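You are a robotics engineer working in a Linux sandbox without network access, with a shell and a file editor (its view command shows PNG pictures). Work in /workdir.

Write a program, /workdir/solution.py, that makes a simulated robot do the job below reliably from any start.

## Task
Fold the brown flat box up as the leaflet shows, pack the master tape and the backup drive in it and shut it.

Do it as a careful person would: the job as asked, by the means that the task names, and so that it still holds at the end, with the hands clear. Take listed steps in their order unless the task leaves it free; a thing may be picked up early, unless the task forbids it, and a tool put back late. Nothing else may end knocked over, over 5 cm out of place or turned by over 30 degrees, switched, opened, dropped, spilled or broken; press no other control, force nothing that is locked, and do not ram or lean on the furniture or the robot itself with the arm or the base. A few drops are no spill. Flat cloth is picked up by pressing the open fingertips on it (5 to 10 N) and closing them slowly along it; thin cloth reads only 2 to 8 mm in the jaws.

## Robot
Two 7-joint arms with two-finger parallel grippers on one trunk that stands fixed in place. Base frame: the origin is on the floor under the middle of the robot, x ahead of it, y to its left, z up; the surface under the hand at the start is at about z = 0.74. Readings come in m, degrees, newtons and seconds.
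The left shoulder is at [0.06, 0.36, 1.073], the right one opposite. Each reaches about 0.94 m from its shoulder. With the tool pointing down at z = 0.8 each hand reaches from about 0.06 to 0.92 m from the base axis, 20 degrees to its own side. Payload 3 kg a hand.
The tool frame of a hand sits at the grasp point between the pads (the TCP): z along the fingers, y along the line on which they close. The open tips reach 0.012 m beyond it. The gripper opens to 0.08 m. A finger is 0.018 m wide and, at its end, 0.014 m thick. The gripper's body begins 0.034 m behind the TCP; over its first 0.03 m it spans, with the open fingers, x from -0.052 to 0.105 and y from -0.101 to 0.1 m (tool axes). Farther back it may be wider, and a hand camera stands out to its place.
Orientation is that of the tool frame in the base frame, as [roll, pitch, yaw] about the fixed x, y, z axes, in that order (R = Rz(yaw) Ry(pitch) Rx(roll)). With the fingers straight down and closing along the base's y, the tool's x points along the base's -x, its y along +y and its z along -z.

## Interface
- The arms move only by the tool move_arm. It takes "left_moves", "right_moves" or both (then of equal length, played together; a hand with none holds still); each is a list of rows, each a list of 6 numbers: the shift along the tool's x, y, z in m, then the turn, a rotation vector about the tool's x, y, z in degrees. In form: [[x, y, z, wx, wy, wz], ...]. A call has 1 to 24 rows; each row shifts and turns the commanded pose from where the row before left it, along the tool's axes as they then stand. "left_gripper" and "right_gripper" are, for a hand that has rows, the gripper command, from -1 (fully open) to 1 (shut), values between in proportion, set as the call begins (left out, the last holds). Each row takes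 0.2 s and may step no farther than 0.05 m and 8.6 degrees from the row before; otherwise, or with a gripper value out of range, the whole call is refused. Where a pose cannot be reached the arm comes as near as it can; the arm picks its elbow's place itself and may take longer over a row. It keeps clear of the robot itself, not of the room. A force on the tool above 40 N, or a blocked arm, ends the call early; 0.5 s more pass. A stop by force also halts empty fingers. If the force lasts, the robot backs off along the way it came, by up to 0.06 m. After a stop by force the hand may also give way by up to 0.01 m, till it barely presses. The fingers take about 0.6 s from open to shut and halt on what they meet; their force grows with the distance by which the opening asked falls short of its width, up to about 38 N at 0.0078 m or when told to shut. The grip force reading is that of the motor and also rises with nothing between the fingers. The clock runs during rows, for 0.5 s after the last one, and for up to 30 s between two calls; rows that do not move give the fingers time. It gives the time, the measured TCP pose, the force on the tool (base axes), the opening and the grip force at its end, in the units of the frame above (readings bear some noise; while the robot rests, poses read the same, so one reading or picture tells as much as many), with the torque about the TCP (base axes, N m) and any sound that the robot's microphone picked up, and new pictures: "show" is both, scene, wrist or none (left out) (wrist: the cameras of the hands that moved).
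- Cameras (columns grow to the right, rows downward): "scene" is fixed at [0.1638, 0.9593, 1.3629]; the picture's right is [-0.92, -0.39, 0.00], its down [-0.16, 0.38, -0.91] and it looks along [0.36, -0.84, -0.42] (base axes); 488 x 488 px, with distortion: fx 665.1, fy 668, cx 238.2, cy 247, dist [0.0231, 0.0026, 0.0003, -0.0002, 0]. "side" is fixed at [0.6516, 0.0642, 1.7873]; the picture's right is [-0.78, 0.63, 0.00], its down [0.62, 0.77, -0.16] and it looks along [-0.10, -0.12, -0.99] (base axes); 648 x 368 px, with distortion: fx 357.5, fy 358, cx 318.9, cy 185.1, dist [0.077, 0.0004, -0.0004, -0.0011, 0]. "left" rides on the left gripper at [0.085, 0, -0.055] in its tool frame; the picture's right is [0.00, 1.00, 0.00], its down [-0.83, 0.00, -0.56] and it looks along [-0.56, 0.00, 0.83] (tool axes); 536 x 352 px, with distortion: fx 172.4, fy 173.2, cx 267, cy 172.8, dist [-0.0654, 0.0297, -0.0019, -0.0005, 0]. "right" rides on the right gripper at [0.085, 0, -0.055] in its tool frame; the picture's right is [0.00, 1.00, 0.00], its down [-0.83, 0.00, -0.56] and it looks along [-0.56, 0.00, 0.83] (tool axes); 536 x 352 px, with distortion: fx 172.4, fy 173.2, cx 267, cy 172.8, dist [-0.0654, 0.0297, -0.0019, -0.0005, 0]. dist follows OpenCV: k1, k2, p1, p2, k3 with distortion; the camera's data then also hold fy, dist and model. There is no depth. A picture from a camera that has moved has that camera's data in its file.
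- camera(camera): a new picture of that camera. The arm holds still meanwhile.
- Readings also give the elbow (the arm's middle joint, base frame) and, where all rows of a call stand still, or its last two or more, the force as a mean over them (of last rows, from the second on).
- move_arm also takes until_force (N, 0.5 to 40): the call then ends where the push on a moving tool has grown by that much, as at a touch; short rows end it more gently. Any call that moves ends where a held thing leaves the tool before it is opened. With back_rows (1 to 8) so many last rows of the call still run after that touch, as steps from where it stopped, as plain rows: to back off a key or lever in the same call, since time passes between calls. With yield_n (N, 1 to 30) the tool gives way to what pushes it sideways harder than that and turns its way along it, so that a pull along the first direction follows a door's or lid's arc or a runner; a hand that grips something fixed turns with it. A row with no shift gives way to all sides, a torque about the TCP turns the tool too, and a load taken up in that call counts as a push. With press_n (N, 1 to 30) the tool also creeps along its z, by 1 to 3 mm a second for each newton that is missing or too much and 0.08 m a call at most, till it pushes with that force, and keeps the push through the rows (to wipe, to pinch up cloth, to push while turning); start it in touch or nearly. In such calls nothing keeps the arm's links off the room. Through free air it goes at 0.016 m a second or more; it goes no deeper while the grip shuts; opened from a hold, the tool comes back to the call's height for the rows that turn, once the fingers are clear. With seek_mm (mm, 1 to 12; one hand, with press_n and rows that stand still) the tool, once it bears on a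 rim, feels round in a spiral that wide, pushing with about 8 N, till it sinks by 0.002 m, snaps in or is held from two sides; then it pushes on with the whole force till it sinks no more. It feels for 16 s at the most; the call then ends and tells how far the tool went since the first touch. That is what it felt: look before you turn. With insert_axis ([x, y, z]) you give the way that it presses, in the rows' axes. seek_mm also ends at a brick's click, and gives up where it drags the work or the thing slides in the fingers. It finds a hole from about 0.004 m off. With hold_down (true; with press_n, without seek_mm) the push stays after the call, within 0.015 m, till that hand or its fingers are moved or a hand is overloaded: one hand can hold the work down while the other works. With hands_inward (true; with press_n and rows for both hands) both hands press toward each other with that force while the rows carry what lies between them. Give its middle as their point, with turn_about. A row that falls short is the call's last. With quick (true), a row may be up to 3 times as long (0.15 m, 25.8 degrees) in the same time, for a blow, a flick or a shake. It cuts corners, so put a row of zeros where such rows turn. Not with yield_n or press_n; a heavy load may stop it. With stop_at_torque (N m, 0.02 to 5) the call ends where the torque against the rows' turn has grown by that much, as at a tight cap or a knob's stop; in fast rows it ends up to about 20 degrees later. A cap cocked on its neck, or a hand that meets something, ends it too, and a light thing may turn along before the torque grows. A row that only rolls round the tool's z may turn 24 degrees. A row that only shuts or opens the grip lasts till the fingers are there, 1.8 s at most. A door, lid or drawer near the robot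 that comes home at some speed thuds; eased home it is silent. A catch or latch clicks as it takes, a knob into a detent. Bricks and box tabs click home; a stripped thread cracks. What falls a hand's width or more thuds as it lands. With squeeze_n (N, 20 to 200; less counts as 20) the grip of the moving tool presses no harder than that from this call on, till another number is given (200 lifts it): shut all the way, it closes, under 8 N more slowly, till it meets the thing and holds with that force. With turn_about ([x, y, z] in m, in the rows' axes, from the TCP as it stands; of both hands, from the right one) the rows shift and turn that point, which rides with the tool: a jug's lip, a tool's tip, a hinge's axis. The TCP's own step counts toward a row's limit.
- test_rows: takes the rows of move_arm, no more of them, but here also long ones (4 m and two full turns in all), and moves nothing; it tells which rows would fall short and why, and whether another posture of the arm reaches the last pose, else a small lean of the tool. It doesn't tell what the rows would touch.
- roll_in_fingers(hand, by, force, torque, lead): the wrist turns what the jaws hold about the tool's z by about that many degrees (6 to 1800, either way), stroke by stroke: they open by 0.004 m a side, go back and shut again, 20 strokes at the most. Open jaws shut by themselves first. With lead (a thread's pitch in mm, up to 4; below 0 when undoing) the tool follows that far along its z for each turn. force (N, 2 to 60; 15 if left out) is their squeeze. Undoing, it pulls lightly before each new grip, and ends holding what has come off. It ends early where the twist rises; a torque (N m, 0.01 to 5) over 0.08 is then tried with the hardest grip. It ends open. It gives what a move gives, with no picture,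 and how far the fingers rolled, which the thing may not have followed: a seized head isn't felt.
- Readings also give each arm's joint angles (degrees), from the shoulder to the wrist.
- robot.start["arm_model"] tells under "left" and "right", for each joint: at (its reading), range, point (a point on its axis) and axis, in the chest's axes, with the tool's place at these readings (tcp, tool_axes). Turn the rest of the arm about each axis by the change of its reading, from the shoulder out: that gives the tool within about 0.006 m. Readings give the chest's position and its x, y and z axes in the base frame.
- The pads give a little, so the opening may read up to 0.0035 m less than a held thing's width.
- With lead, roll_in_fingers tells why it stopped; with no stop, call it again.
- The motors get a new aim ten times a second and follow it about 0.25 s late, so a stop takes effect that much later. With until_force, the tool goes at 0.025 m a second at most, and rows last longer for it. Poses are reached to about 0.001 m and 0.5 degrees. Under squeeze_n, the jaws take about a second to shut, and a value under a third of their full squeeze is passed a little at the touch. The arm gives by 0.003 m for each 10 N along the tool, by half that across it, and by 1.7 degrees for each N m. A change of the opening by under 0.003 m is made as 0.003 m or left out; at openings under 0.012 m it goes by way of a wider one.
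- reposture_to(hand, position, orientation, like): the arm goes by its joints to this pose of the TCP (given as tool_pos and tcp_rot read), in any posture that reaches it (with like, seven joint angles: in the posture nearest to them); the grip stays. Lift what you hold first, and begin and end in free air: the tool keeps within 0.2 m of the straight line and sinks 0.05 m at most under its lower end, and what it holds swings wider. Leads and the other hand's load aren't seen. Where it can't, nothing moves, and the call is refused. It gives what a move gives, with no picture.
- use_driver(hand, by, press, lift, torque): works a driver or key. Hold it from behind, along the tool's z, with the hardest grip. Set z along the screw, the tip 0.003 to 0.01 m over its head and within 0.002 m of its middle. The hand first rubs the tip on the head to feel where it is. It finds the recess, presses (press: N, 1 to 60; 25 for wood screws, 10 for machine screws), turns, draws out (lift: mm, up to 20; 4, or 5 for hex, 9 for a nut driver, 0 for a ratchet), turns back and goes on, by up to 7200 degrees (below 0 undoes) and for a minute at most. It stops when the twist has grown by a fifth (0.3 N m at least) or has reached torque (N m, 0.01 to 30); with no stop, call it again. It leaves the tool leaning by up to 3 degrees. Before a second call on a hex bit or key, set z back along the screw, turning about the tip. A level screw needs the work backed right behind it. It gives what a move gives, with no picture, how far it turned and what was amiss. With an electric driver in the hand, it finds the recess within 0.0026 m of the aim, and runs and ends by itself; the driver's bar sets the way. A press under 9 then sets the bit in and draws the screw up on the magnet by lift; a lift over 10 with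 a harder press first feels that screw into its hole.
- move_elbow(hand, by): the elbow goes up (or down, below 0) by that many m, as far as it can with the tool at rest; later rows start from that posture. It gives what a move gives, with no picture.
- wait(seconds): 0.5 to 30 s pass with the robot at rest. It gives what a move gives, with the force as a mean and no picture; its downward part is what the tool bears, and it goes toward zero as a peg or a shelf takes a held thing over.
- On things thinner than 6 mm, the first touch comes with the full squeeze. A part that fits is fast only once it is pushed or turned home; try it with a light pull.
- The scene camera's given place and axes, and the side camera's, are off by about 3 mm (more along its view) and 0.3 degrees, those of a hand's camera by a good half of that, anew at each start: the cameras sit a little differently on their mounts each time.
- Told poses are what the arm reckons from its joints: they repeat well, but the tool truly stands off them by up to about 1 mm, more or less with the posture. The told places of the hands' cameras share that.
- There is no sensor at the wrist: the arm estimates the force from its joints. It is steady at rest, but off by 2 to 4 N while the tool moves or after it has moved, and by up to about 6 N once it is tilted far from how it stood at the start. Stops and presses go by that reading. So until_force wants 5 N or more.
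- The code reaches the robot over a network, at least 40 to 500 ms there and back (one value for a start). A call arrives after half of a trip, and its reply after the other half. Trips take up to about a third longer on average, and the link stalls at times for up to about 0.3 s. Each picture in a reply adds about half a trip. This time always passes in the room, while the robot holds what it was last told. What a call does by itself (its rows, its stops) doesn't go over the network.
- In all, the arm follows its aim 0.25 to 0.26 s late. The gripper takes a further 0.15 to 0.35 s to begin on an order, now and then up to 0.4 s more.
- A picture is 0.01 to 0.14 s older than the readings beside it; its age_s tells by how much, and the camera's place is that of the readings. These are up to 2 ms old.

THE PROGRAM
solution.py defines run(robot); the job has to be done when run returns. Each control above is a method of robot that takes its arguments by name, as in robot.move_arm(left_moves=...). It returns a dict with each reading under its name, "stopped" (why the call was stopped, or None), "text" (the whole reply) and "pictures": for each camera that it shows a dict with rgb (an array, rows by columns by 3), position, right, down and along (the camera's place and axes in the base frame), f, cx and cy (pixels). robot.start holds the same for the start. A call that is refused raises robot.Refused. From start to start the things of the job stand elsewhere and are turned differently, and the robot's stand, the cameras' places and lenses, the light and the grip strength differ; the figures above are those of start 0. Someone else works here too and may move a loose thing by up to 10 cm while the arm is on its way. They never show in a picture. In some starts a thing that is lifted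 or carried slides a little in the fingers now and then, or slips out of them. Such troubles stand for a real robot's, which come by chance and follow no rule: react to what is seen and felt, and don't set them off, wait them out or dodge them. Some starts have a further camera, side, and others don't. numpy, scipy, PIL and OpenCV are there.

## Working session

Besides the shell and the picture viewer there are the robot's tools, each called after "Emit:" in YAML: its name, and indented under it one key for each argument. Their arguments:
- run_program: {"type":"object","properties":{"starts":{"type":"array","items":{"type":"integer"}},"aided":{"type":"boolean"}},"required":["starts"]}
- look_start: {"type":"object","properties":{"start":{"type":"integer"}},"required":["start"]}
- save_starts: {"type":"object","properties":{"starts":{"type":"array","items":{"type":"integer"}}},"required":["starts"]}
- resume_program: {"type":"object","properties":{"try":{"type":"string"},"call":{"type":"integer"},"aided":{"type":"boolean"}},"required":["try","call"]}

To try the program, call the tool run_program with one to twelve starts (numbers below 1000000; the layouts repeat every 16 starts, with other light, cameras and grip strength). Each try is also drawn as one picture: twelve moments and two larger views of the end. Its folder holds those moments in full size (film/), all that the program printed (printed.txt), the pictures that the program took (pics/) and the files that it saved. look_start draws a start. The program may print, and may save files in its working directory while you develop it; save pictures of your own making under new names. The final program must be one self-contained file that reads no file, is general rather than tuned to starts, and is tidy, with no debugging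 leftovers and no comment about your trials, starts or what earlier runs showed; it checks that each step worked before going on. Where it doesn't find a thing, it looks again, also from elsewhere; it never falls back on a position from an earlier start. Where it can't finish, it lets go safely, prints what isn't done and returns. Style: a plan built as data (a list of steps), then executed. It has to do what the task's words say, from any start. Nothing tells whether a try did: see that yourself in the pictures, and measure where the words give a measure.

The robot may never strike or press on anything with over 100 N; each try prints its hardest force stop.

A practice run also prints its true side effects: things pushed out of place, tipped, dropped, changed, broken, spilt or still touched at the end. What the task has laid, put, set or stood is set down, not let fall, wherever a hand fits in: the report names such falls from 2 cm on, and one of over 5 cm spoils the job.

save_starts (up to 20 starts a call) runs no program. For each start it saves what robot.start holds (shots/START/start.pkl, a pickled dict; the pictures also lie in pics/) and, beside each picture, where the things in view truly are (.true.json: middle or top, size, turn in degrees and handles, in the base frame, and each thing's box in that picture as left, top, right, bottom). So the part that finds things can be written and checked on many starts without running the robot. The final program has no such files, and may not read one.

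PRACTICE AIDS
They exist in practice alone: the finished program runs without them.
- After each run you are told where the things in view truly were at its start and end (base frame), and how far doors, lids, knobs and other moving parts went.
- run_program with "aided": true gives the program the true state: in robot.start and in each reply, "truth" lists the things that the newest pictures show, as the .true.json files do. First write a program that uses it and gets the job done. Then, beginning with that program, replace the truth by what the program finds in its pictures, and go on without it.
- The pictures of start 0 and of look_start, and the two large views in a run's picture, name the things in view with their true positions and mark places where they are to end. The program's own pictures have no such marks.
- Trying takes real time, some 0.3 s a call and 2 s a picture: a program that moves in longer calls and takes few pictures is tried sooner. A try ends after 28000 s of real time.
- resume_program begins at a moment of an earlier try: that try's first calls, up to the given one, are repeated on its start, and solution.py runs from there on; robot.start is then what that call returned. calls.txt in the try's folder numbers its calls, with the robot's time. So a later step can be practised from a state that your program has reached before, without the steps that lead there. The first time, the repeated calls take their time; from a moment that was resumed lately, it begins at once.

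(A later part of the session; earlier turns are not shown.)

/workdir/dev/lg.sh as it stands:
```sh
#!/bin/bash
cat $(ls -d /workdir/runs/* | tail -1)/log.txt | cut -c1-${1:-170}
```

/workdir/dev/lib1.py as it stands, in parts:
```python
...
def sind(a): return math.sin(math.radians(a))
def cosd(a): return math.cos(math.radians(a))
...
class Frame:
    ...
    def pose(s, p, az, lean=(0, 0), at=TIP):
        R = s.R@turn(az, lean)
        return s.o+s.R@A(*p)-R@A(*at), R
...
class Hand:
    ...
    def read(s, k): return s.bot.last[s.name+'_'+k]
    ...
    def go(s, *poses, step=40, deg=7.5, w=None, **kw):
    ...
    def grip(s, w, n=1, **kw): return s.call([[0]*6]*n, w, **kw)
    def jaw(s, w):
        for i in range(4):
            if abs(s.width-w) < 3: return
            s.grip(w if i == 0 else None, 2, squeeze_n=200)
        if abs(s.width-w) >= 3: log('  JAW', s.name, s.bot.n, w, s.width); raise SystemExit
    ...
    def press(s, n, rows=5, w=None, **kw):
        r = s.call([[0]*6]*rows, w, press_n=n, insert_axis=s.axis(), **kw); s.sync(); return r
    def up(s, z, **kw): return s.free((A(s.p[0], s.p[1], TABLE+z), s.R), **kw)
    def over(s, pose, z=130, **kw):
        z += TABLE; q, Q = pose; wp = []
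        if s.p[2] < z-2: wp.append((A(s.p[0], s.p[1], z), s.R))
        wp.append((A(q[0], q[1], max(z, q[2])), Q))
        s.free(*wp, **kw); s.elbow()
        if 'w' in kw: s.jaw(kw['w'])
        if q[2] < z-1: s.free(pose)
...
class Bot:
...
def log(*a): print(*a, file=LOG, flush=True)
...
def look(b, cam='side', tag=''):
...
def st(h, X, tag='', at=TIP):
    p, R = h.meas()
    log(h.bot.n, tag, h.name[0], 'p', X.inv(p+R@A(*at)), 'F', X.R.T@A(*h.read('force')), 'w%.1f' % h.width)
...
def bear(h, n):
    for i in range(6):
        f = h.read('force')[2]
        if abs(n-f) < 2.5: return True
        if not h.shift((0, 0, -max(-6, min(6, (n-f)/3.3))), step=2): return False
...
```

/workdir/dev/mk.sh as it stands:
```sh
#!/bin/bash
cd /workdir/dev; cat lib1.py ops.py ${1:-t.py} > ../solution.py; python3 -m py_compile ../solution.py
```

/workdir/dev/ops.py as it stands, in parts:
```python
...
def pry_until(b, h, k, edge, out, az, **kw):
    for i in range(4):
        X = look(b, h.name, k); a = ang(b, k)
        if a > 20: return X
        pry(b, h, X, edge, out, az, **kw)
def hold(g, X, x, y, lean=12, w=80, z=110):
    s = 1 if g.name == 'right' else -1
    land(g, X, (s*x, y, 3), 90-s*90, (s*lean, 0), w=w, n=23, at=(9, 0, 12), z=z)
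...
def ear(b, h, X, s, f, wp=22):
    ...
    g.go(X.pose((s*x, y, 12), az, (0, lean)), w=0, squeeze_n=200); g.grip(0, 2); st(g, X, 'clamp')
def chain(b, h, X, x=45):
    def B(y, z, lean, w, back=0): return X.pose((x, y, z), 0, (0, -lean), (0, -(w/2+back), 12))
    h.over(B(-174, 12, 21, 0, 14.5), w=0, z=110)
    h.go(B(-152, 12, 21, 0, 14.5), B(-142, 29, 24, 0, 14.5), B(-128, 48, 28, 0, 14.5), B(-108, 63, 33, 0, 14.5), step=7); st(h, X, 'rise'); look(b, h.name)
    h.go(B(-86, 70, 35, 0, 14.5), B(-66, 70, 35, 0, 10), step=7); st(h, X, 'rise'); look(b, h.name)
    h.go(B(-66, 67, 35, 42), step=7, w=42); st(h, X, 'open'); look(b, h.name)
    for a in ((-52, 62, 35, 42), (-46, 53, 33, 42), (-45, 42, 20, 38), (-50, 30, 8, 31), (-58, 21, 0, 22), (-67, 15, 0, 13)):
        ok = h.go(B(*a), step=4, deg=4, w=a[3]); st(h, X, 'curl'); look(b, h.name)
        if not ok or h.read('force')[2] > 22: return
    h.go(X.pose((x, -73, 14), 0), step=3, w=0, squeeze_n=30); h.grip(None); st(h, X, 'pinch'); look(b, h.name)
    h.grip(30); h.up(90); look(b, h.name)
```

```bash
cd /workdir/dev && python3 - <<'E'
s=open('ops.py').read()
a=s.index('def ear'); e=s.index('def chain')
s=s[:a]+'''def ear(b, h, X, s, f, end=160):
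    rho = 36 if f < 0 else 32
    def B(e, back=0, z=24):
        d = 1.5+14.5*abs(cosd(e))+9*abs(sind(e))+back
        return X.pose((s*(86.5-rho*sind(e)+d*cosd(e)), f*(73+rho*cosd(e)+d*sind(e)), z), 90*f, (0, f*10))
    h.over(B(-50, 10), w=0, z=75)
    if not h.go(*[B(e) for e in (-50, -25, 0, 22, 45, 68, 90, 112, 135, end)], step=8): raise SystemExit
    st(h, X, 'ear'); look(b, h.name)
    h.go(B(135), B(112), B(90), B(75), B(75, z=75), step=12)
def clamp(g, X, s, y, lean=22, z=90):
    f = np.sign(y)
    g.over(X.pose((s*86.5, y, 17), 90*f, (0, f*lean)), z=z, w=44)
    g.grip(0, 2, squeeze_n=200); g.jaw(2); st(g, X, 'clamp')
def unclamp(g, z=80):
    g.jaw(44); g.up(z)
'''+s[e:]
open('ops.py','w').write(s)
E
cat > t.py <<'E'
def run(robot):
    b = Bot(robot); L, R = b.L, b.R
    X = look(b, 'right')
    L.up(100); L.over(X.pose((-150, -100, 110), -90), z=100)
    R.over(X.pose((60, 100, 110), 90), z=110)
    for s in (-1, 1):
        if s > 0: L.over(X.pose((150, -100, 90), -90), z=90)
        clamp(R, X, s, 42); X = look(b, 'right')
        ear(b, L, X, s, -1); unclamp(R); R.over(X.pose((s*120, 100, 90), 90), z=90); X = look(b, 'left'); log('== FE', b.n)
        clamp(L, X, s, -42); X = look(b, 'left')
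        ear(b, R, X, s, 1); unclamp(L); L.over(X.pose((s*120, -100, 90), -90), z=90); X = look(b, 'left'); log('== BE', b.n)
    L.over(X.pose((-150, -100, 130), -90)); L.over(X.pose((-170, 0, 130), 180)); R.over(X.pose((100, 0, 110), 0)); R.over(X.pose((0, -130, 110), 0), z=110); log('== ears', b.n)
    X = pry_until(b, R, 'IW', (0, -166.5), -90, 0); log('== pry', b.n)
    R.over(X.pose((45, -180, 110), 0, (0, -22)))
    hold(L, X, 58, 90); X = look(b, 'left'); log('== held', b.n)
    chain(b, R, X)
E
./mk.sh
```

```text
(no output)
```

Emit:
resume_program:
  try: "036_start0"
  call: 99
  aided: true

```text
start 0: the program ran to its end; ended at 226 s after 37 calls; force stops 0; side effects: none; picture: runs/038_start0/film.png
truly, at the start (base frame, m): brown flat box middle [0.578, -0.058, 0.741], turned -84.0 degrees; master tape middle [0.588, 0.163, 0.748], turned -59.0 degrees; brown flat box inside top [0.58, -0.058, 0.743], turned -84.0 degrees; backup drive middle [0.759, 0.183, 0.749], turned 74.0 degrees; brown strip knob middle [0.618, 0.326, 0.749], turned -80.0 degrees; orange fader cap middle [0.618, 0.378, 0.748], turned -105.0 degrees; yellow key cap middle [0.678, 0.326, 0.747], turned -78.0 degrees; purple strip knob middle [0.558, 0.378, 0.749], turned -110.0 degrees; white strip knob middle [0.678, 0.378, 0.749], turned -65.0 degrees; red key cap middle [0.618, 0.43, 0.747], turned -78.0 degrees; brown strip knob middle [0.558, 0.43, 0.749], turned -125.0 degrees; green strip knob middle [0.678, 0.43, 0.749], turned -45.0 degrees; brown flat box right side middle [0.59, -0.166, 0.741], turned to 0.0 degrees (shut 90.0, open 0.0); brown flat box right back ear middle [0.687, -0.154, 0.741], turned to 0.0 degrees (shut 90.0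, open 0.0); brown flat box right front ear middle [0.49, -0.177, 0.741], turned to -0.0 degrees (shut 90.0, open 0.0); brown flat box back wall middle [0.676, -0.047, 0.741], turned to -0.0 degrees (shut 90.0, open 0.0)
truly, at the end (base frame, m): brown flat box middle [0.51, -0.052, 0.741], turned -87.0 degrees; master tape middle [0.588, 0.163, 0.748], turned -59.0 degrees; brown flat box inside top [0.512, -0.052, 0.743], turned -87.0 degrees; backup drive middle [0.759, 0.183, 0.749], turned 74.0 degrees; brown flat box left back ear middle [0.584, 0.015, 0.763], turned to 79.7 degrees (shut 90.0, open 0.0); brown flat box back wall middle [0.608, -0.047, 0.741], turned to 0.0 degrees (shut 90.0, open 0.0); brown flat box front wall middle [0.412, -0.057, 0.742], turned to 0.4 degrees (shut 90.0, open 0.0); brown flat box wall top middle [0.387, -0.059, 0.742], turned to -0.0 degrees (shut 90.0, open 0.0); brown flat box right front ear middle [0.423, -0.16, 0.765], turned to -45.1 degrees (shut 90.0, open 0.0); brown flat box inner wall middle [0.363, -0.06, 0.742], turned to -0.0 degrees (shut 90.0, open 0.0); brown flat box left front ear middle [0.427, 0.004, 0.763], turned to 76.6 degrees (shut 90.0, open 0.0); brown flat box left side middle [0.505, 0.034, 0.763], turned to 89.9 degrees (shut 90.0, open 0.0); brown flat box left lid wing middle [0.699, 0.057, 0.742], turned to 0.0 degrees (shut 90.0, open 0.0); brown flat box lid middle [0.701, -0.042, 0.741], turned to 0.0 degrees (shut 90.0, open 0.0); brown flat box right side middle [0.515, -0.136, 0.763], turned to 97.5 degrees (shut 90.0, open 0.0); brown flat box right back ear middle [0.606, -0.148, 0.765], turned to -45.2 degrees (shut 90.0, open 0.0)
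truly, parts that move: brown flat box right side turns from 90 (shut) to 0 (open) degrees: 0 at the start, 0 to 97.8 on the way, 97.5 at the end; brown flat box right back ear turns from 90 (shut) to 0 (open) degrees: 0 at the start, -45.3 to 0 on the way, -45.2 at the end; brown flat box right front ear turns from 90 (shut) to 0 (open) degrees: -0 at the start, -45.2 to -0 on the way, -45.1 at the end; brown flat box back wall turns from 90 (shut) to 0 (open) degrees: -0 at the start, -0 to -0 on the way, 0 at the end; brown flat box left side turns from 90 (shut) to 0 (open) degrees: 94.3 at the start, 89.6 to 94.3 on the way, 89.9 at the end; brown flat box left back ear turns from 90 (shut) to 0 (open) degrees: -39.5 at the start, -39.5 to 155.9 on the way, 79.7 at the end; brown flat box left front ear turns from 90 (shut) to 0 (open) degrees: -39.2 at the start, -39.2 to 156.3 on the way, 76.6 at the end; brown flat box right lid wing turns from 90 (shut) to 0 (open) degrees: 0.1 at the start, 0.1 to 0.1 on the way, 0.1 at the end
```

```bash
/workdir/dev/lg.sh
```

```text
LOOK 1  box 510 -52 y-87 t0 RS=98 RBE=-45 LS=94 LBE=-40 RFE=-45 LFE=-39
  ELB left 4 16 -> 45 0.0 [ 0.  -0.1  0.4]
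  ELB right 8 68 -> 47 0.0 [0.7 0.8 0.8]
10 clamp r p [-86.6  42.4  17.5] F [ 3.7  0.  -0.9] w2.4
LOOK 11  box 510 -52 y-87 t0 LS=90 LBE=-40 LFE=-39 RS=98 RBE=-45 RFE=-45
15 ear l p [-56.4 -45.7  23.9] F [ 1.6 -1.3  1.5] w0.0
LOOK 16  box 510 -52 y-87 t0 LFE=156 LS=90 LBE=-40 RS=98 RFE=-45 RBE=-45
LOOK 21  box 510 -52 y-87 t0 LFE=80 LBE=-40 LS=90 RFE=-45 RS=98 RBE=-45
== FE 21
  ELB left 23 -3 -> 45 0.0 [-0.2 -0.7  0. ]
25 clamp l p [-86.6 -42.   16.5] F [ 0.2 -0.   0.8] w2.4
LOOK 26  box 510 -52 y-87 t0 LFE=77 LS=90 LBE=-40 RS=98 RFE=-45 RBE=-45
29 ear r p [-58.   49.5  23.7] F [1.1 1.6 1. ] w0.0
LOOK 30  box 510 -52 y-87 t0 LBE=156 LFE=77 LS=90 RS=98 RBE=-45 RFE=-45
LOOK 35  box 510 -52 y-87 t0 LBE=80 LFE=77 LS=90 RBE=-45 RS=98
== BE 35
  SHORT left 36 126 ['stops so far: 1, the hardest at 40 N']
left hand would fall short: row 1 (row 1: the arm would meet the other arm; short by 0.126 m and 0.0 degrees; no clear posture reaches the last pose from here; it does wi
  J [ 14  30  37 123 -30  37  75] [  -8   58   52   91  -42   64 -127] 17 42
```

```bash
cd /workdir/dev && sed -i 's/def ear(b, h, X, s, f, end=160)/def ear(b, h, X, s, f, end=168)/' ops.py && cat >> ops.py <<'E'
def aside(h, X, y=0, z=130):
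    s = 1 if h.name == 'right' else -1
    h.over(X.pose((s*170, y, z), 90-s*90), z=z)
E
cat > t.py <<'E'
def run(robot):
    b = Bot(robot); L, R = b.L, b.R
    X = look(b, 'right')
    aside(R, X); aside(L, X); R.over(X.pose((130, -100, 110), -90)); s = 1
    L.over(X.pose((-60, 100, 110), 90), z=110)
    clamp(L, X, s, 42); X = look(b, 'right')
    ear(b, R, X, s, -1); unclamp(L); L.over(X.pose((s*120, 100, 90), 90), z=90); X = look(b, 'left'); log('== FE', b.n)
    clamp(R, X, s, -42); X = look(b, 'left')
    ear(b, L, X, s, 1); unclamp(R); L.over(X.pose((-100, 100, 110), 90), z=90); X = look(b, 'left'); log('== BE', b.n)
    R.over(X.pose((0, -130, 110), 0), z=110); log('== ears', b.n)
    X = pry_until(b, R, 'IW', (0, -166.5), -90, 0); log('== pry', b.n)
    R.over(X.pose((45, -180, 110), 0, (0, -22)))
    clamp(L, X, -1, 42); X = look(b, 'left'); log('== held', b.n)
    chain(b, R, X)
E
./mk.sh
```

```text
(no output)
```

Emit:
resume_program:
  try: "038_start0"
  call: 134
  aided: true

```text
start 0: the program ran to its end; ended at 336 s after 86 calls; force stops 0; side effects: masters box left side is still touched; picture: runs/039_start0/film.png
truly, at the start (base frame, m): brown flat box middle [0.578, -0.058, 0.741], turned -84.0 degrees; master tape middle [0.588, 0.163, 0.748], turned -59.0 degrees; brown flat box inside top [0.58, -0.058, 0.743], turned -84.0 degrees; backup drive middle [0.759, 0.183, 0.749], turned 74.0 degrees; brown strip knob middle [0.618, 0.326, 0.749], turned -80.0 degrees; orange fader cap middle [0.618, 0.378, 0.748], turned -105.0 degrees; yellow key cap middle [0.678, 0.326, 0.747], turned -78.0 degrees; purple strip knob middle [0.558, 0.378, 0.749], turned -110.0 degrees; white strip knob middle [0.678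, 0.378, 0.749], turned -65.0 degrees; red key cap middle [0.618, 0.43, 0.747], turned -78.0 degrees; brown strip knob middle [0.558, 0.43, 0.749], turned -125.0 degrees; green strip knob middle [0.678, 0.43, 0.749], turned -45.0 degrees; brown flat box right side middle [0.59, -0.166, 0.741], turned to 0.0 degrees (shut 90.0, open 0.0); brown flat box right back ear middle [0.687, -0.154, 0.741], turned to 0.0 degrees (shut 90.0, open 0.0); brown flat box right front ear middle [0.49, -0.177, 0.741], turned to -0.0 degrees (shut 90.0, open 0.0); brown flat box back wall middle [0.676, -0.047, 0.741], turned to -0.0 degrees (shut 90.0, open 0.0)
truly, at the end (base frame, m): brown flat box middle [0.532, -0.05, 0.742], turned -87.0 degrees; master tape middle [0.588, 0.163, 0.748], turned -59.0 degrees; brown flat box inside top [0.533, -0.05, 0.743], turned -87.0 degrees; backup drive middle [0.759, 0.183, 0.749], turned 74.0 degrees; brown flat box left back ear middle [0.606, 0.017, 0.764], turned to 79.4 degrees (shut 90.0, open 0.0); brown flat box left side middle [0.527, 0.036, 0.764], turned to 89.7 degrees (shut 90.0, open 0.0); brown flat box right front ear middle [0.459, -0.114, 0.764], turned to 84.9 degrees (shut 90.0, open 0.0); brown flat box inner wall middle [0.418, -0.057, 0.779], turned to 91.1 degrees (shut 90.0, open 0.0); brown flat box front wall middle [0.435, -0.056, 0.75], turned to 21.9 degrees (shut 90.0, open 0.0); brown flat box wall top middle [0.412, -0.057, 0.759], turned to 2.7 degrees (shut 90.0, open 0.0); brown flat box back wall middle [0.63, -0.045, 0.742], turned to -0.4 degrees (shut 90.0, open 0.0); brown flat box right side middle [0.536, -0.137, 0.763], turned to 88.2 degrees (shut 90.0, open 0.0); brown flat box left front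 ear middle [0.452, 0.005, 0.763], turned to 82.4 degrees (shut 90.0, open 0.0); brown flat box left lid wing middle [0.72, 0.059, 0.742], turned to 0.2 degrees (shut 90.0, open 0.0); brown flat box right back ear middle [0.61, -0.109, 0.764], turned to 84.6 degrees (shut 90.0, open 0.0); brown flat box lid middle [0.723, -0.04, 0.742], turned to 0.0 degrees (shut 90.0, open 0.0)
truly, parts that move: brown flat box right side turns from 90 (shut) to 0 (open) degrees: 0 at the start, 0 to 97.8 on the way, 88.2 at the end; brown flat box right back ear turns from 90 (shut) to 0 (open) degrees: 0 at the start, -45.3 to 166 on the way, 84.6 at the end; brown flat box right front ear turns from 90 (shut) to 0 (open) degrees: -0 at the start, -45.2 to 165.6 on the way, 84.9 at the end; brown flat box back wall turns from 90 (shut) to 0 (open) degrees: -0 at the start, -1.8 to 1.1 on the way, -0.4 at the end; brown flat box left side turns from 90 (shut) to 0 (open) degrees: 94.3 at the start, 88.7 to 94.3 on the way, 89.7 at the end; brown flat box left back ear turns from 90 (shut) to 0 (open) degrees: -39.5 at the start, -39.5 to 155.9 on the way, 79.4 at the end; brown flat box left front ear turns from 90 (shut) to 0 (open) degrees: -39.2 at the start, -39.2 to 156.3 on the way, 82.4 at the end; brown flat box right lid wing turns from 90 (shut) to 0 (open) degrees: 0.1 at the start, 0.1 to 0.3 on the way, 0.3 at the end
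```

```bash
/workdir/dev/lg.sh
```

```text
LOOK 1  box 510 -52 y-87 t0 LBE=80 LFE=77 LS=90 RBE=-45 RS=98
  ELB right 4 11 -> 45 0.0 [ 0.1 -0.   0.4]
  ELB right 7 24 -> 46 0.0 [-0.2  0.2  0.2]
  ELB left 10 72 -> 46 0.0 [-0.2  0.2 -0.2]
13 clamp l p [86.2 42.  17. ] F [-0.  -0.7  0.2] w2.4
LOOK 14  box 510 -52 y-87 t0 RS=90 RBE=-45 RFE=-45 LBE=80 LS=90 LFE=77
18 ear r p [ 60.7 -42.2  24. ] F [ 1.8 -1.7 -1.4] w0.0
LOOK 19  box 510 -52 y-87 t0 RFE=166 RS=90 RBE=-45 LFE=77 LBE=80 LS=90
LOOK 24  box 510 -52 y-87 t0 RFE=85 RBE=-45 RS=90 LFE=77 LS=90 LBE=80
== FE 24
27 clamp r p [ 85.9 -41.9  16.5] F [ 1.9 -2.2 -2.5] w2.4
LOOK 28  box 510 -52 y-87 t0 RFE=85 RS=90 RBE=-45 LFE=77 LS=90 LBE=80
31 ear l p [63.1 45.4 24.3] F [-1.5  0.2  0.5] w0.0
LOOK 32  box 510 -52 y-87 t0 RBE=166 RFE=85 RS=90 LBE=80 LFE=77 LS=90
LOOK 37  box 510 -52 y-87 t0 RFE=85 RS=90 LBE=80 RBE=85 LS=90 LFE=77
== BE 37
== ears 38
LOOK 39 IW box 510 -52 y-87 t0 LBE=80 LFE=77 RFE=85 LS=90 RS=90 RBE=85
45 roll 5.7 g17 r p [  -1.4 -125.6    7.1] F [ 4.6 -4.2 23.4] w73.1
46 roll 13.5 g18 r p [  -1.3 -124.    12.5] F [ 6.5 -1.8 25.7] w71.4
47 roll 22.4 g15 r p [  -1.6 -122.2   19.7] F [ 3.2 -2.1 28.3] w62.3
48 roll 29.3 g9 r p [  -2.1 -123.7   21.9] F [ 1.7 -7.9 24.2] w37.8
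LOOK 51 IW box 531 -50 y-87 t1 IW=40 LBE=79 WT=2 LS=90 FW=-4 LFE=76 RFE=85 BW=1 RBE=85 RS=90
== pry 51
58 clamp l p [-86.4  42.8  16.9] F [ 0.2 -0.   0.2] w2.4
LOOK 59  box 531 -50 y-87 t1 LBE=79 LS=90 BW=1 IW=40 LFE=76 WT=2 RFE=85 RBE=85 FW=-4 RS=90
== held 59
63 rise r p [  45.  -120.4   55. ] F [ 2.3 -3.2 -2.1] w0.0
LOOK 64  box 533 -51 y-86 t2 LBE=79 IW=77 LS=89 WT=11 RFE=85 FW=18 BW=1 LFE=78 RS=90 RBE=85
65 rise r p [ 44.9 -74.6  64.9] F [-0.8 -3.2  0. ] w0.0
LOOK 66  box 534 -52 y-85 t1 LBE=79 IW=76 LS=90 WT=11 RFE=87 FW=58 BW=1 RS=89 LFE=87 RBE=85
67 open r p [ 45.2 -84.8  56. ] F [-0.2 -5.   1.9] w42.7
LOOK 68  box 534 -51 y-85 t0 LBE=79 IW=85 LS=90 RFE=85 WT=12 FW=37 LFE=86 RS=89 RBE=85
69 curl r p [ 44.6 -75.4  52.9] F [  4.3 -13.7  11.7] w43.0
LOOK 70  box 539 -48 y-84 t0 LBE=79 RFE=85 IW=103 LS=90 WT=13 FW=38 BW=-1 RS=89 LFE=86 RBE=85
71 curl r p [ 45.8 -72.6  44.3] F [  8.2 -21.   12.9] w43.7
LOOK 72  box 545 -46 y-83 t1 LBE=79 RFE=85 IW=117 LS=91 WT=14 FW=28 BW=-1 LFE=86 RS=90 RBE=85
73 curl r p [ 45.7 -68.6  38.1] F [  6.9 -16.6  12.7] w39.5
LOOK 74  box 546 -46 y-83 t1 RFE=89 LBE=79 IW=124 LS=91 WT=13 FW=30 BW=-1 RS=90 LFE=89 RBE=85
75 curl r p [ 46.1 -65.8  28.3] F [ 1.2 -4.4  3.3] w31.8
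LOOK 76  box 539 -51 y-84 t1 RFE=86 LBE=79 LS=90 IW=142 FW=22 WT=10 RS=90 LFE=86 BW=-1 RBE=85
77 curl r p [ 45.7 -68.7  21.6] F [ 2.1 -2.5  3. ] w22.0
LOOK 78  box 535 -51 y-85 t0 RFE=86 LBE=79 LS=90 IW=150 FW=21 WT=10 RS=90 LFE=86 RBE=85
79 curl r p [ 45.5 -72.9  15.7] F [ 3.  -1.5  3.8] w13.3
LOOK 80  box 534 -51 y-85 t0 RFE=85 LBE=79 LS=90 IW=155 FW=14 WT=13 RS=90 LFE=84 RBE=85
82 pinch r p [ 44.5 -72.3  15.5] F [0.  0.2 5.2] w2.4
LOOK 83  box 531 -52 y-86 t0 RFE=90 LBE=79 LS=90 FW=15 IW=155 WT=13 RS=89 LFE=84 RBE=85
LOOK 86  box 532 -50 y-87 t0 LBE=79 LS=90 RFE=85 IW=91 FW=22 WT=3 RS=88 LFE=82 RBE=85
```

```bash
cd /workdir/dev && cat >> ops.py <<'E'
def lock(b, h, X, x=45):
    def B(y, z, lean, w): return X.pose((x, y, z), 0, (0, -lean), (0, w/2, 12))
    def F(t, lean, w, r=36): return B(-76.5-r*cosd(t)-1.5*sind(t), 1.5+r*sind(t)-1.5*cosd(t), lean, w)
    h.over(B(-142, 12, 30, 62), w=62, z=110)
    h.go(B(-120, 12, 30, 62), F(27, 30, 62), F(40, 33, 62), F(55, 36, 62), F(70, 38, 62), F(86, 40, 62), step=7); st(h, X, 'rise'); look(b, h.name)
    w = 62
    for lean, r, w1 in ((40, 36, 40), (18, 32, 33), (4, 27, 26), (0, 22, 18), (0, 17, 12)):
        ok = h.go(F(87, lean, w1, r), step=4, deg=4); h.grip(w1, 2); st(h, X, 'curl'); look(b, h.name)
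        if not ok or h.read('force')[2] > 25: return
    h.go(X.pose((x, -73, 18), 0), step=3, w=0, squeeze_n=30); h.grip(None, 4); st(h, X, 'pinch'); look(b, h.name)
    h.jaw(20); look(b, h.name); h.up(90); look(b, h.name)
E
cat > t.py <<'E'
def run(robot):
    b = Bot(robot); L, R = b.L, b.R
    X = look(b, 'right')
    lock(b, R, X)
E
./mk.sh
```

```text
(no output)
```

Emit:
resume_program:
  try: "039_start0"
  call: 220
  aided: true

```text
start 0: the program ran to its end; ended at 365 s after 28 calls; force stops 0; side effects: masters box left side is still touched; picture: runs/040_start0/film.png
truly, at the start (base frame, m): brown flat box middle [0.578, -0.058, 0.741], turned -84.0 degrees; master tape middle [0.588, 0.163, 0.748], turned -59.0 degrees; brown flat box inside top [0.58, -0.058, 0.743], turned -84.0 degrees; backup drive middle [0.759, 0.183, 0.749], turned 74.0 degrees; brown strip knob middle [0.618, 0.326, 0.749], turned -80.0 degrees; orange fader cap middle [0.618, 0.378, 0.748], turned -105.0 degrees; yellow key cap middle [0.678, 0.326, 0.747], turned -78.0 degrees; purple strip knob middle [0.558, 0.378, 0.749], turned -110.0 degrees; white strip knob middle [0.678, 0.378, 0.749], turned -65.0 degrees; red key cap middle [0.618, 0.43, 0.747], turned -78.0 degrees; brown strip knob middle [0.558, 0.43, 0.749], turned -125.0 degrees; green strip knob middle [0.678, 0.43, 0.749], turned -45.0 degrees; brown flat box right side middle [0.59, -0.166, 0.741], turned to 0.0 degrees (shut 90.0, open 0.0); brown flat box right back ear middle [0.687, -0.154, 0.741], turned to 0.0 degrees (shut 90.0, open 0.0); brown flat box right front ear middle [0.49, -0.177, 0.741], turned to -0.0 degrees (shut 90.0, open 0.0); brown flat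 box back wall middle [0.676, -0.047, 0.741], turned to -0.0 degrees (shut 90.0, open 0.0)
truly, at the end (base frame, m): brown flat box middle [0.532, -0.05, 0.742], turned -87.0 degrees; master tape middle [0.588, 0.163, 0.748], turned -59.0 degrees; brown flat box inside top [0.533, -0.05, 0.743], turned -87.0 degrees; backup drive middle [0.759, 0.183, 0.749], turned 74.0 degrees; brown flat box left back ear middle [0.606, 0.017, 0.763], turned to 79.3 degrees (shut 90.0, open 0.0); brown flat box left side middle [0.527, 0.036, 0.764], turned to 89.7 degrees (shut 90.0, open 0.0); brown flat box inner wall middle [0.447, -0.055, 0.788], turned to 91.4 degrees (shut 90.0, open 0.0); brown flat box right front ear middle [0.461, -0.113, 0.763], turned to 87.9 degrees (shut 90.0, open 0.0); brown flat box wall top middle [0.428, -0.056, 0.779], turned to 22.4 degrees (shut 90.0, open 0.0); brown flat box front wall middle [0.442, -0.055, 0.759], turned to 51.9 degrees (shut 90.0, open 0.0); brown flat box back wall middle [0.63, -0.045, 0.742], turned to 0.0 degrees (shut 90.0, open 0.0); brown flat box right side middle [0.537, -0.136, 0.763], turned to 90.9 degrees (shut 90.0, open 0.0); brown flat box left front ear middle [0.454, 0.005, 0.764], turned to 87.0 degrees (shut 90.0, open 0.0); brown flat box left lid wing middle [0.72, 0.059, 0.742], turned to 0.6 degrees (shut 90.0, open 0.0); brown flat box right back ear middle [0.611, -0.108, 0.763], turned to 84.5 degrees (shut 90.0, open 0.0); brown flat box lid middle [0.723, -0.039, 0.742], turned to 0.0 degrees (shut 90.0, open 0.0)
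truly, parts that move: brown flat box right side turns from 90 (shut) to 0 (open) degrees: 0 at the start, 0 to 97.5 on the way, 90.9 at the end; brown flat box right back ear turns from 90 (shut) to 0 (open) degrees: 0 at the start, -45.2 to 166 on the way, 84.5 at the end; brown flat box right front ear turns from 90 (shut) to 0 (open) degrees: -0 at the start, -45.1 to 165.6 on the way, 87.9 at the end; brown flat box back wall turns from 90 (shut) to 0 (open) degrees: -0 at the start, -1.8 to 1.1 on the way, 0 at the end; brown flat box left back ear turns from 90 (shut) to 0 (open) degrees: 79.7 at the start, 79.3 to 79.7 on the way, 79.3 at the end; brown flat box left front ear turns from 90 (shut) to 0 (open) degrees: 76.6 at the start, 76.5 to 90.1 on the way, 87 at the end; brown flat box left side turns from 90 (shut) to 0 (open) degrees: 89.9 at the start, 88.7 to 91.6 on the way, 89.7 at the end; brown flat box left lid wing turns from 90 (shut) to 0 (open) degrees: 0 at the start, 0 to 0.6 on the way, 0.6 at the end
```

```bash
/workdir/dev/lg.sh
```

```text
LOOK 1  box 532 -50 y-87 t0 LBE=79 LS=90 RFE=85 IW=91 FW=22 WT=3 RS=88 LFE=82 RBE=85
  ELB right 3 30 -> 46 0.0 [0.  0.6 0. ]
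5 rise r p [ 44.6 -57.5  57.7] F [ 1.1 -4.5 -1. ] w61.9
LOOK 6  box 535 -50 y-85 t0 LBE=79 IW=91 RFE=89 LS=90 WT=3 FW=78 RS=89 LFE=89 RBE=85
8 curl r p [ 44.5 -64.7  51. ] F [ 1.2 -3.  -2.7] w40.9
LOOK 9  box 535 -51 y-85 t2 RFE=89 LBE=79 IW=91 WT=3 LS=92 FW=78 RS=89 LFE=89 RBE=85
11 curl r p [ 44.  -64.3  39. ] F [ 0.9 -1.6  2.6] w33.3
LOOK 12  box 534 -51 y-86 t0 RFE=89 LBE=79 IW=110 WT=4 LS=90 FW=81 RS=89 LFE=89 RBE=85
14 curl r p [ 44.1 -65.7  31. ] F [-0.  -0.1  3. ] w26.2
LOOK 15  box 533 -51 y-86 t0 RFE=89 LBE=79 IW=129 WT=6 LS=90 FW=86 RS=90 LFE=89 RBE=85
17 curl r p [ 43.9 -69.1  24.7] F [-1.   1.9  2.7] w19.9
LOOK 18  box 531 -51 y-87 t0 RFE=90 LBE=79 IW=141 WT=8 FW=91 LS=90 RS=90 LFE=90 RBE=85
20 curl r p [ 44.1 -71.2  22.1] F [-0.   3.  12.5] w16.4
LOOK 21  box 530 -51 y-87 t0 RFE=90 LBE=79 IW=136 FW=91 WT=21 LS=90 RS=90 LFE=90 RBE=85
23 pinch r p [ 43.7 -72.7  21.1] F [-3.   0.7  6.7] w10.1
LOOK 24  box 532 -50 y-87 t0 RFE=90 LBE=79 IW=128 FW=91 WT=45 LS=91 RS=91 LFE=90 RBE=85
LOOK 26  box 531 -50 y-87 t0 RFE=90 LBE=79 IW=124 FW=90 WT=36 LS=90 RS=91 LFE=90 RBE=85
LOOK 28  box 532 -50 y-87 t0 LBE=79 LS=90 IW=92 RFE=88 WT=22 FW=52 RS=91 LFE=87 LW=1 RBE=84
```

```bash
cd /workdir/dev && cat > t.py <<'E'
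def run(robot):
    b = Bot(robot); L, R = b.L, b.R
    X = look(b, 'right')
    unclamp(L, 100); look(b, 'right')
    L.over(X.pose((-150, 0, 110), 180, (-15, 0)), z=110, w=0)
    L.over(X.pose((-50, -73, 60), 180, (-15, 0)), z=110, w=0); look(b, 'right')
    L.go(X.pose((-50, -73, 44), 180, (-15, 0)), step=3, until_force=6); st(L, X, 'touch'); log(b.last['text'])
    for n in (15, 25):
        L.press(n); st(L, X, 'press'); st(R, X); look(b, 'right')
    R.grip(0, 4, squeeze_n=20); st(L, X, 'pinch'); st(R, X); look(b, 'right')
    L.press(28); st(L, X, 'press'); st(R, X); look(b, 'right')
    R.grip(14, 4); st(L, X, 'loose'); st(R, X); look(b, 'right')
    L.press(28); st(L, X, 'press'); st(R, X); look(b, 'right')
    L.up(100); look(b, 'right'); R.jaw(30); look(b, 'right'); R.up(100); look(b, 'right')
E
./mk.sh
```

```text
(no output)
```

Emit:
resume_program:
  try: "040_start0"
  call: 241
  aided: true

```text
start 0: the program ran to its end; ended at 386 s after 31 calls; force stops 0; side effects: none; picture: runs/041_start0/film.png
truly, at the start (base frame, m): brown flat box middle [0.578, -0.058, 0.741], turned -84.0 degrees; master tape middle [0.588, 0.163, 0.748], turned -59.0 degrees; brown flat box inside top [0.58, -0.058, 0.743], turned -84.0 degrees; backup drive middle [0.759, 0.183, 0.749], turned 74.0 degrees; brown strip knob middle [0.618, 0.326, 0.749], turned -80.0 degrees; orange fader cap middle [0.618, 0.378, 0.748], turned -105.0 degrees; yellow key cap middle [0.678, 0.326, 0.747], turned -78.0 degrees; purple strip knob middle [0.558, 0.378, 0.749], turned -110.0 degrees; white strip knob middle [0.678, 0.378, 0.749], turned -65.0 degrees; red key cap middle [0.618, 0.43, 0.747], turned -78.0 degrees; brown strip knob middle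 [0.558, 0.43, 0.749], turned -125.0 degrees; green strip knob middle [0.678, 0.43, 0.749], turned -45.0 degrees; brown flat box right side middle [0.59, -0.166, 0.741], turned to 0.0 degrees (shut 90.0, open 0.0); brown flat box right back ear middle [0.687, -0.154, 0.741], turned to 0.0 degrees (shut 90.0, open 0.0); brown flat box right front ear middle [0.49, -0.177, 0.741], turned to -0.0 degrees (shut 90.0, open 0.0); brown flat box back wall middle [0.676, -0.047, 0.741], turned to -0.0 degrees (shut 90.0, open 0.0)
truly, at the end (base frame, m): brown flat box middle [0.538, -0.05, 0.741], turned -87.0 degrees; master tape middle [0.588, 0.163, 0.748], turned -59.0 degrees; brown flat box inside top [0.54, -0.05, 0.743], turned -87.0 degrees; backup drive middle [0.759, 0.183, 0.749], turned 74.0 degrees; brown flat box inner wall middle [0.457, -0.055, 0.784], turned to 88.5 degrees (shut 90.0, open 0.0); brown flat box left front ear middle [0.461, 0.004, 0.763], turned to 87.9 degrees (shut 90.0, open 0.0); brown flat box wall top middle [0.436, -0.056, 0.779], turned to 34.9 degrees (shut 90.0, open 0.0); brown flat box right front ear middle [0.468, -0.114, 0.763], turned to 87.9 degrees (shut 90.0, open 0.0); brown flat box front wall middle [0.449, -0.056, 0.759], turned to 52.5 degrees (shut 90.0, open 0.0); brown flat box left side middle [0.533, 0.036, 0.763], turned to 90.9 degrees (shut 90.0, open 0.0); brown flat box right side middle [0.544, -0.136, 0.763], turned to 90.9 degrees (shut 90.0, open 0.0); brown flat box right back ear middle [0.618, -0.107, 0.763], turned to 84.4 degrees (shut 90.0, open 0.0); brown flat box left back ear middle [0.612, 0.017, 0.763], turned to 79.2 degrees (shut 90.0, open 0.0); brown flat box back wall middle [0.637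, -0.044, 0.742], turned to 0.1 degrees (shut 90.0, open 0.0); brown flat box lid middle [0.729, -0.039, 0.742], turned to -0.2 degrees (shut 90.0, open 0.0); brown flat box left lid wing middle [0.726, 0.06, 0.742], turned to 0.2 degrees (shut 90.0, open 0.0)
truly, parts that move: brown flat box right side turns from 90 (shut) to 0 (open) degrees: 0 at the start, 0 to 90.9 on the way, 90.9 at the end; brown flat box right back ear turns from 90 (shut) to 0 (open) degrees: 0 at the start, 0 to 84.6 on the way, 84.4 at the end; brown flat box right front ear turns from 90 (shut) to 0 (open) degrees: -0 at the start, -0 to 90.1 on the way, 87.9 at the end; brown flat box back wall turns from 90 (shut) to 0 (open) degrees: -0 at the start, -0.5 to 0.1 on the way, 0.1 at the end; brown flat box left back ear turns from 90 (shut) to 0 (open) degrees: 79.4 at the start, 79.2 to 79.4 on the way, 79.2 at the end; brown flat box left side turns from 90 (shut) to 0 (open) degrees: 89.7 at the start, 89.7 to 91.6 on the way, 90.9 at the end; brown flat box inner wall turns from 90 (shut) to 0 (open) degrees: 91.2 at the start, 88.5 to 140.8 on the way, 88.5 at the end; brown flat box front wall turns from 90 (shut) to 0 (open) degrees: 21.9 at the start, 21.9 to 90.7 on the way, 52.5 at the end
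```

```bash
/workdir/dev/lg.sh
```

```text
LOOK 1  box 530 -51 y-87 t0 RFE=90 LBE=79 IW=136 FW=91 WT=22 LS=90 RS=90 LFE=90 RBE=85
LOOK 5  box 530 -51 y-87 t0 RFE=90 IW=132 FW=91 WT=30 RS=90 LBE=79 LS=90 LFE=90 RBE=85
  ELB left 7 27 -> 46 0.0 [-0.1  0.1  0.4]
LOOK 10  box 530 -51 y-87 t0 RFE=90 IW=130 FW=91 WT=35 LFE=90 RS=91 LS=91 RBE=85 LBE=79
11 touch l p [-49.5 -73.9  52.8] F [-1.4  0.9  2.1] w0.0
time_s: 370.1
left_tool_pos: [0.4535, -0.0023, 0.8044]
left_tcp_rot: [-179.8, 15.0, 92.9]
left_force: [0.8, 1.4, 2.1]
left_torque: [-0.13, 0.08, 0.01]
left_grip_width: 0.0
left_grip_force: 28.9
left_joint angles: [-25.0, 50.4, 57.8, 129.6, -68.9, 28.8, -4.1]
left_elbow: [0.3361, 0.4121, 1.2401]
right_tool_pos: [0.4612, -0.0982, 0.7723]
right_tcp_rot: [179.9, -0.2, -86.9]
right_force: [-0.5, -1.2, 1.5]
right_torque: [0.07, 0.09, 0.4]
right_grip_width: 0.014
right_grip_force: 10.6
right_joint angles: [-40.0, 61.1, 65.9, 132.2, -81.5, 54.1, -10.0]
right_elbow: [0.3328, -0.4908, 1.196]
left joints allow a turn about the tool's z of: [50.0, -60.0]
chest position: [-0.0002, 0.0, 1.0728]
chest axes: [[1.0, 0.0, 0.0001], [0.0, 1.0, 0.0], [-0.0001, 0.0, 1.0]]
stops so far: 1, the hardest at 40 N
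stopped in row 4 (left hand): the force on the tool changed by as much as was asked; the commanded pose now lies on the row's line, as far along as the tool got
12 press l p [-49.5 -73.   52. ] F [-4.3 -0.3 14.3] w0.0
12  r p [ 43.6 -70.9  20.3] F [2.4 0.5 0.1] w13.6
LOOK 13  box 530 -51 y-87 t0 RFE=90 LFE=90 IW=129 FW=91 WT=37 RS=91 LS=91 RBE=85 LBE=79
14 press l p [-49.5 -72.7  51.7] F [-3.6  0.2 24.1] w0.0
14  r p [ 43.7 -71.2  20.3] F [ 2.7 -0.5 -0.2] w12.9
LOOK 15  box 530 -51 y-87 t0 RFE=90 LFE=90 IW=128 FW=91 WT=41 RS=91 LS=91 RBE=85 LBE=79
16 pinch l p [-49.5 -71.8  51.5] F [-3.6  2.4 22.9] w0.0
16  r p [ 43.7 -71.1  20.3] F [ 2.5 -1.9 -0.8] w10.5
LOOK 17  box 531 -50 y-86 t0 RFE=90 LFE=90 IW=126 FW=91 WT=48 RS=91 LS=91 RBE=85 LBE=79
18 press l p [-49.4 -71.2  51. ] F [-4.4  4.1 25.8] w0.0
18  r p [ 43.8 -71.9  20.2] F [ 2.8 -2.   0. ] w9.1
LOOK 19  box 531 -50 y-86 t0 RFE=90 LFE=90 IW=122 FW=91 WT=56 RS=91 LS=91 RBE=85 LBE=79
20 loose l p [-49.3 -71.8  49.8] F [-3.4  2.4 24.4] w0.0
20  r p [ 43.4 -71.   20.4] F [ 0.2  1.6 -1.6] w14.0
LOOK 21  box 531 -50 y-86 t0 RFE=90 LFE=90 IW=105 FW=89 WT=68 RS=91 LS=91 RBE=85 LBE=79
22 press l p [-49.2 -71.6  49.4] F [-3.9  1.9 26.8] w0.0
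22  r p [ 43.4 -71.1  20.5] F [ 0.5  1.3 -1.2] w14.0
LOOK 23  box 531 -50 y-86 t0 RFE=90 LFE=90 IW=101 FW=89 WT=72 RS=91 LS=91 RBE=85 LBE=79
LOOK 26  box 530 -51 y-87 t0 RFE=90 IW=114 FW=90 WT=54 LFE=90 RS=91 LS=91 RBE=85 LBE=79
LOOK 28  box 529 -51 y-87 t0 RFE=89 IW=107 FW=87 WT=44 LFE=89 RS=91 LS=91 RBE=84 LBE=79
LOOK 31  box 538 -50 y-87 t0 IW=88 LFE=88 WT=35 RFE=88 FW=52 LS=91 RS=91 RBE=84 LBE=79
```

```bash
cd /workdir/dev && cat > t.py <<'E'
def run(robot):
    b = Bot(robot); L, R = b.L, b.R
    X = look(b, 'right')
    R.grip(0, 5, squeeze_n=20); st(L, X, 'pinch'); st(R, X); look(b, 'right')
    L.press(30); st(L, X, 'press'); st(R, X); look(b, 'right')
    R.grip(13, 4); st(L, X, 'loose'); st(R, X); look(b, 'right')
    bear(L, 35); st(L, X, 'press'); st(R, X); look(b, 'right')
    R.grip(0, 5, squeeze_n=20); st(L, X, 'pinch'); st(R, X); look(b, 'right')
    bear(L, 35); st(L, X, 'press'); st(R, X); look(b, 'right')
    R.grip(13, 4); st(L, X, 'loose'); st(R, X); look(b, 'right')
    L.up(100); look(b, 'right'); R.jaw(30); look(b, 'right'); R.up(100); look(b, 'right')
E
./mk.sh
```

```text
(no output)
```

Emit:
resume_program:
  try: "041_start0"
  call: 264
  aided: true

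```text
start 0: the program ran to its end; ended at 396 s after 22 calls; force stops 0; side effects: none; picture: runs/042_start0/film.png
truly, at the start (base frame, m): brown flat box middle [0.578, -0.058, 0.741], turned -84.0 degrees; master tape middle [0.588, 0.163, 0.748], turned -59.0 degrees; brown flat box inside top [0.58, -0.058, 0.743], turned -84.0 degrees; backup drive middle [0.759, 0.183, 0.749], turned 74.0 degrees; brown strip knob middle [0.618, 0.326, 0.749], turned -80.0 degrees; orange fader cap middle [0.618, 0.378, 0.748], turned -105.0 degrees; yellow key cap middle [0.678, 0.326, 0.747], turned -78.0 degrees; purple strip knob middle [0.558, 0.378, 0.749], turned -110.0 degrees; white strip knob middle [0.678, 0.378, 0.749], turned -65.0 degrees; red key cap middle [0.618, 0.43, 0.747], turned -78.0 degrees; brown strip knob middle [0.558, 0.43, 0.749], turned -125.0 degrees; green strip knob middle [0.678, 0.43, 0.749], turned -45.0 degrees; brown flat box right side middle [0.59, -0.166, 0.741], turned to 0.0 degrees (shut 90.0, open 0.0); brown flat box right back ear middle [0.687, -0.154, 0.741], turned to 0.0 degrees (shut 90.0, open 0.0); brown flat box right front ear middle [0.49, -0.177, 0.741], turned to -0.0 degrees (shut 90.0, open 0.0); brown flat box back wall middle [0.676, -0.047, 0.741], turned to -0.0 degrees (shut 90.0, open 0.0)
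truly, at the end (base frame, m): brown flat box middle [0.53, -0.048, 0.742], turned -85.0 degrees; master tape middle [0.588, 0.163, 0.748], turned -59.0 degrees; brown flat box inside top [0.532, -0.048, 0.743], turned -85.0 degrees; backup drive middle [0.759, 0.183, 0.749], turned 74.0 degrees; brown flat box wall top middle [0.457, -0.054, 0.785], turned to 88.1 degrees (shut 90.0, open 0.0); brown flat box inner wall middle [0.461, -0.054, 0.764], turned to 90.9 degrees (shut 90.0, open 0.0); brown flat box front wall middle [0.454, -0.055, 0.763], turned to 89.3 degrees (shut 90.0, open 0.0); brown flat box left side middle [0.523, 0.038, 0.763], turned to 90.9 degrees (shut 90.0, open 0.0); brown flat box right side middle [0.538, -0.134, 0.763], turned to 90.9 degrees (shut 90.0, open 0.0); brown flat box left back ear middle [0.602, 0.02, 0.763], turned to 79.3 degrees (shut 90.0, open 0.0); brown flat box right back ear middle [0.611, -0.103, 0.763], turned to 84.5 degrees (shut 90.0, open 0.0); brown flat box back wall middle [0.628, -0.04, 0.742], turned to -0.3 degrees (shut 90.0, open 0.0); brown flat box lid middle [0.721, -0.032, 0.741], turned to 0.2 degrees (shut 90.0, open 0.0); brown flat box left lid wing middle [0.715, 0.066, 0.742], turned to 0.2 degrees (shut 90.0, open 0.0); brown flat box right lid wing middle [0.732, -0.13, 0.742], turned to 0.2 degrees (shut 90.0, open 0.0); brown flat box lid flap middle [0.809, -0.024, 0.742], turned to 0.1 degrees (shut 90.0, open 0.0)
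truly, parts that move: brown flat box right side turns from 90 (shut) to 0 (open) degrees: 0 at the start, 0 to 90.9 on the way, 90.9 at the end; brown flat box right back ear turns from 90 (shut) to 0 (open) degrees: 0 at the start, 0 to 84.6 on the way, 84.5 at the end; brown flat box right front ear turns from 90 (shut) to 0 (open) degrees: -0 at the start, -0 to 90.1 on the way, 89.6 at the end; brown flat box back wall turns from 90 (shut) to 0 (open) degrees: -0 at the start, -0.8 to -0 on the way, -0.3 at the end; brown flat box left back ear turns from 90 (shut) to 0 (open) degrees: 79.3 at the start, 79.3 to 79.3 on the way, 79.3 at the end; brown flat box inner wall turns from 90 (shut) to 0 (open) degrees: 136.5 at the start, 90.9 to 136.5 on the way, 90.9 at the end; brown flat box front wall turns from 90 (shut) to 0 (open) degrees: 90.7 at the start, 89.1 to 90.7 on the way, 89.3 at the end; brown flat box wall top turns from 90 (shut) to 0 (open) degrees: 21.2 at the start, 21.2 to 89.7 on the way, 88.1 at the end
```

```bash
/workdir/dev/lg.sh
```

```text
LOOK 1  box 531 -50 y-86 t0 RFE=90 IW=101 FW=89 WT=72 RS=91 LS=91 RBE=85 LBE=79
2 pinch l p [-49.5 -70.8  49.5] F [-3.2  3.3 26.4] w0.0
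2  r p [ 43.  -73.8  20.4] F [ 2.4 -1.8 -0.3] w9.1
LOOK 3  box 531 -50 y-86 t0 RFE=90 IW=110 FW=90 WT=70 RS=91 LS=91 RBE=84 LBE=79
4 press l p [-49.6 -70.9  49.4] F [-5.   3.  31.3] w0.0
4  r p [ 43.  -73.7  20.4] F [ 2.7 -1.8 -0.4] w9.1
LOOK 5  box 531 -50 y-86 t0 RFE=90 IW=110 FW=90 WT=70 RS=91 LS=91 RBE=84 LBE=79
  SND 6 heard: click, click
6 loose l p [-49.5 -71.2  48.1] F [-4.1  2.8 27.6] w0.0
6  r p [ 42.8 -72.9  20.5] F [ 0.9  0.7 -0.3] w13.3
LOOK 7  box 531 -50 y-86 t0 RFE=90 IW=97 FW=90 WT=84 RS=91 LS=91 RBE=84 LBE=79 BW=-1
9 press l p [-49.5 -71.4  47.7] F [-2.4  3.1 33.9] w0.0
9  r p [ 42.8 -73.   20.6] F [ 1.1  0.8 -0.1] w13.3
LOOK 10  box 531 -50 y-86 t1 RFE=90 IW=93 FW=89 WT=88 RS=91 LS=91 RBE=84 LBE=79 BW=-1
11 pinch l p [-49.4 -70.9  47.6] F [-2.1  3.8 33.9] w0.0
11  r p [ 42.7 -73.3  20.7] F [-0.9 -1.6 -0.2] w9.5
LOOK 12  box 531 -50 y-86 t1 RFE=90 IW=93 FW=90 WT=88 RS=91 LS=91 RBE=84 LBE=79 BW=-1
12 press l p [-49.4 -70.9  47.6] F [-2.1  3.8 33.9] w0.0
12  r p [ 42.7 -73.3  20.7] F [-0.9 -1.6 -0.2] w9.5
LOOK 13  box 531 -50 y-86 t1 RFE=90 IW=93 FW=90 WT=88 RS=91 LS=91 RBE=84 LBE=79 BW=-1
14 loose l p [-49.5 -71.3  47.6] F [-1.9  3.  33.6] w0.0
14  r p [ 43.6 -73.3  21. ] F [1.6 0.3 0.6] w12.6
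LOOK 15  box 531 -50 y-86 t1 RFE=90 IW=91 FW=89 WT=90 RS=91 LS=91 RBE=84 LBE=79 BW=-1
LOOK 18  box 530 -48 y-85 t0 RFE=90 IW=91 FW=89 WT=88 RS=91 LS=91 RBE=84 LBE=79
LOOK 20  box 530 -48 y-85 t0 RFE=90 IW=91 FW=89 WT=88 RS=91 LS=91 RBE=84 LBE=79
LOOK 22  box 530 -48 y-85 t0 WT=88 IW=91 FW=89 LS=91 RS=91 LBE=79 RBE=84
```

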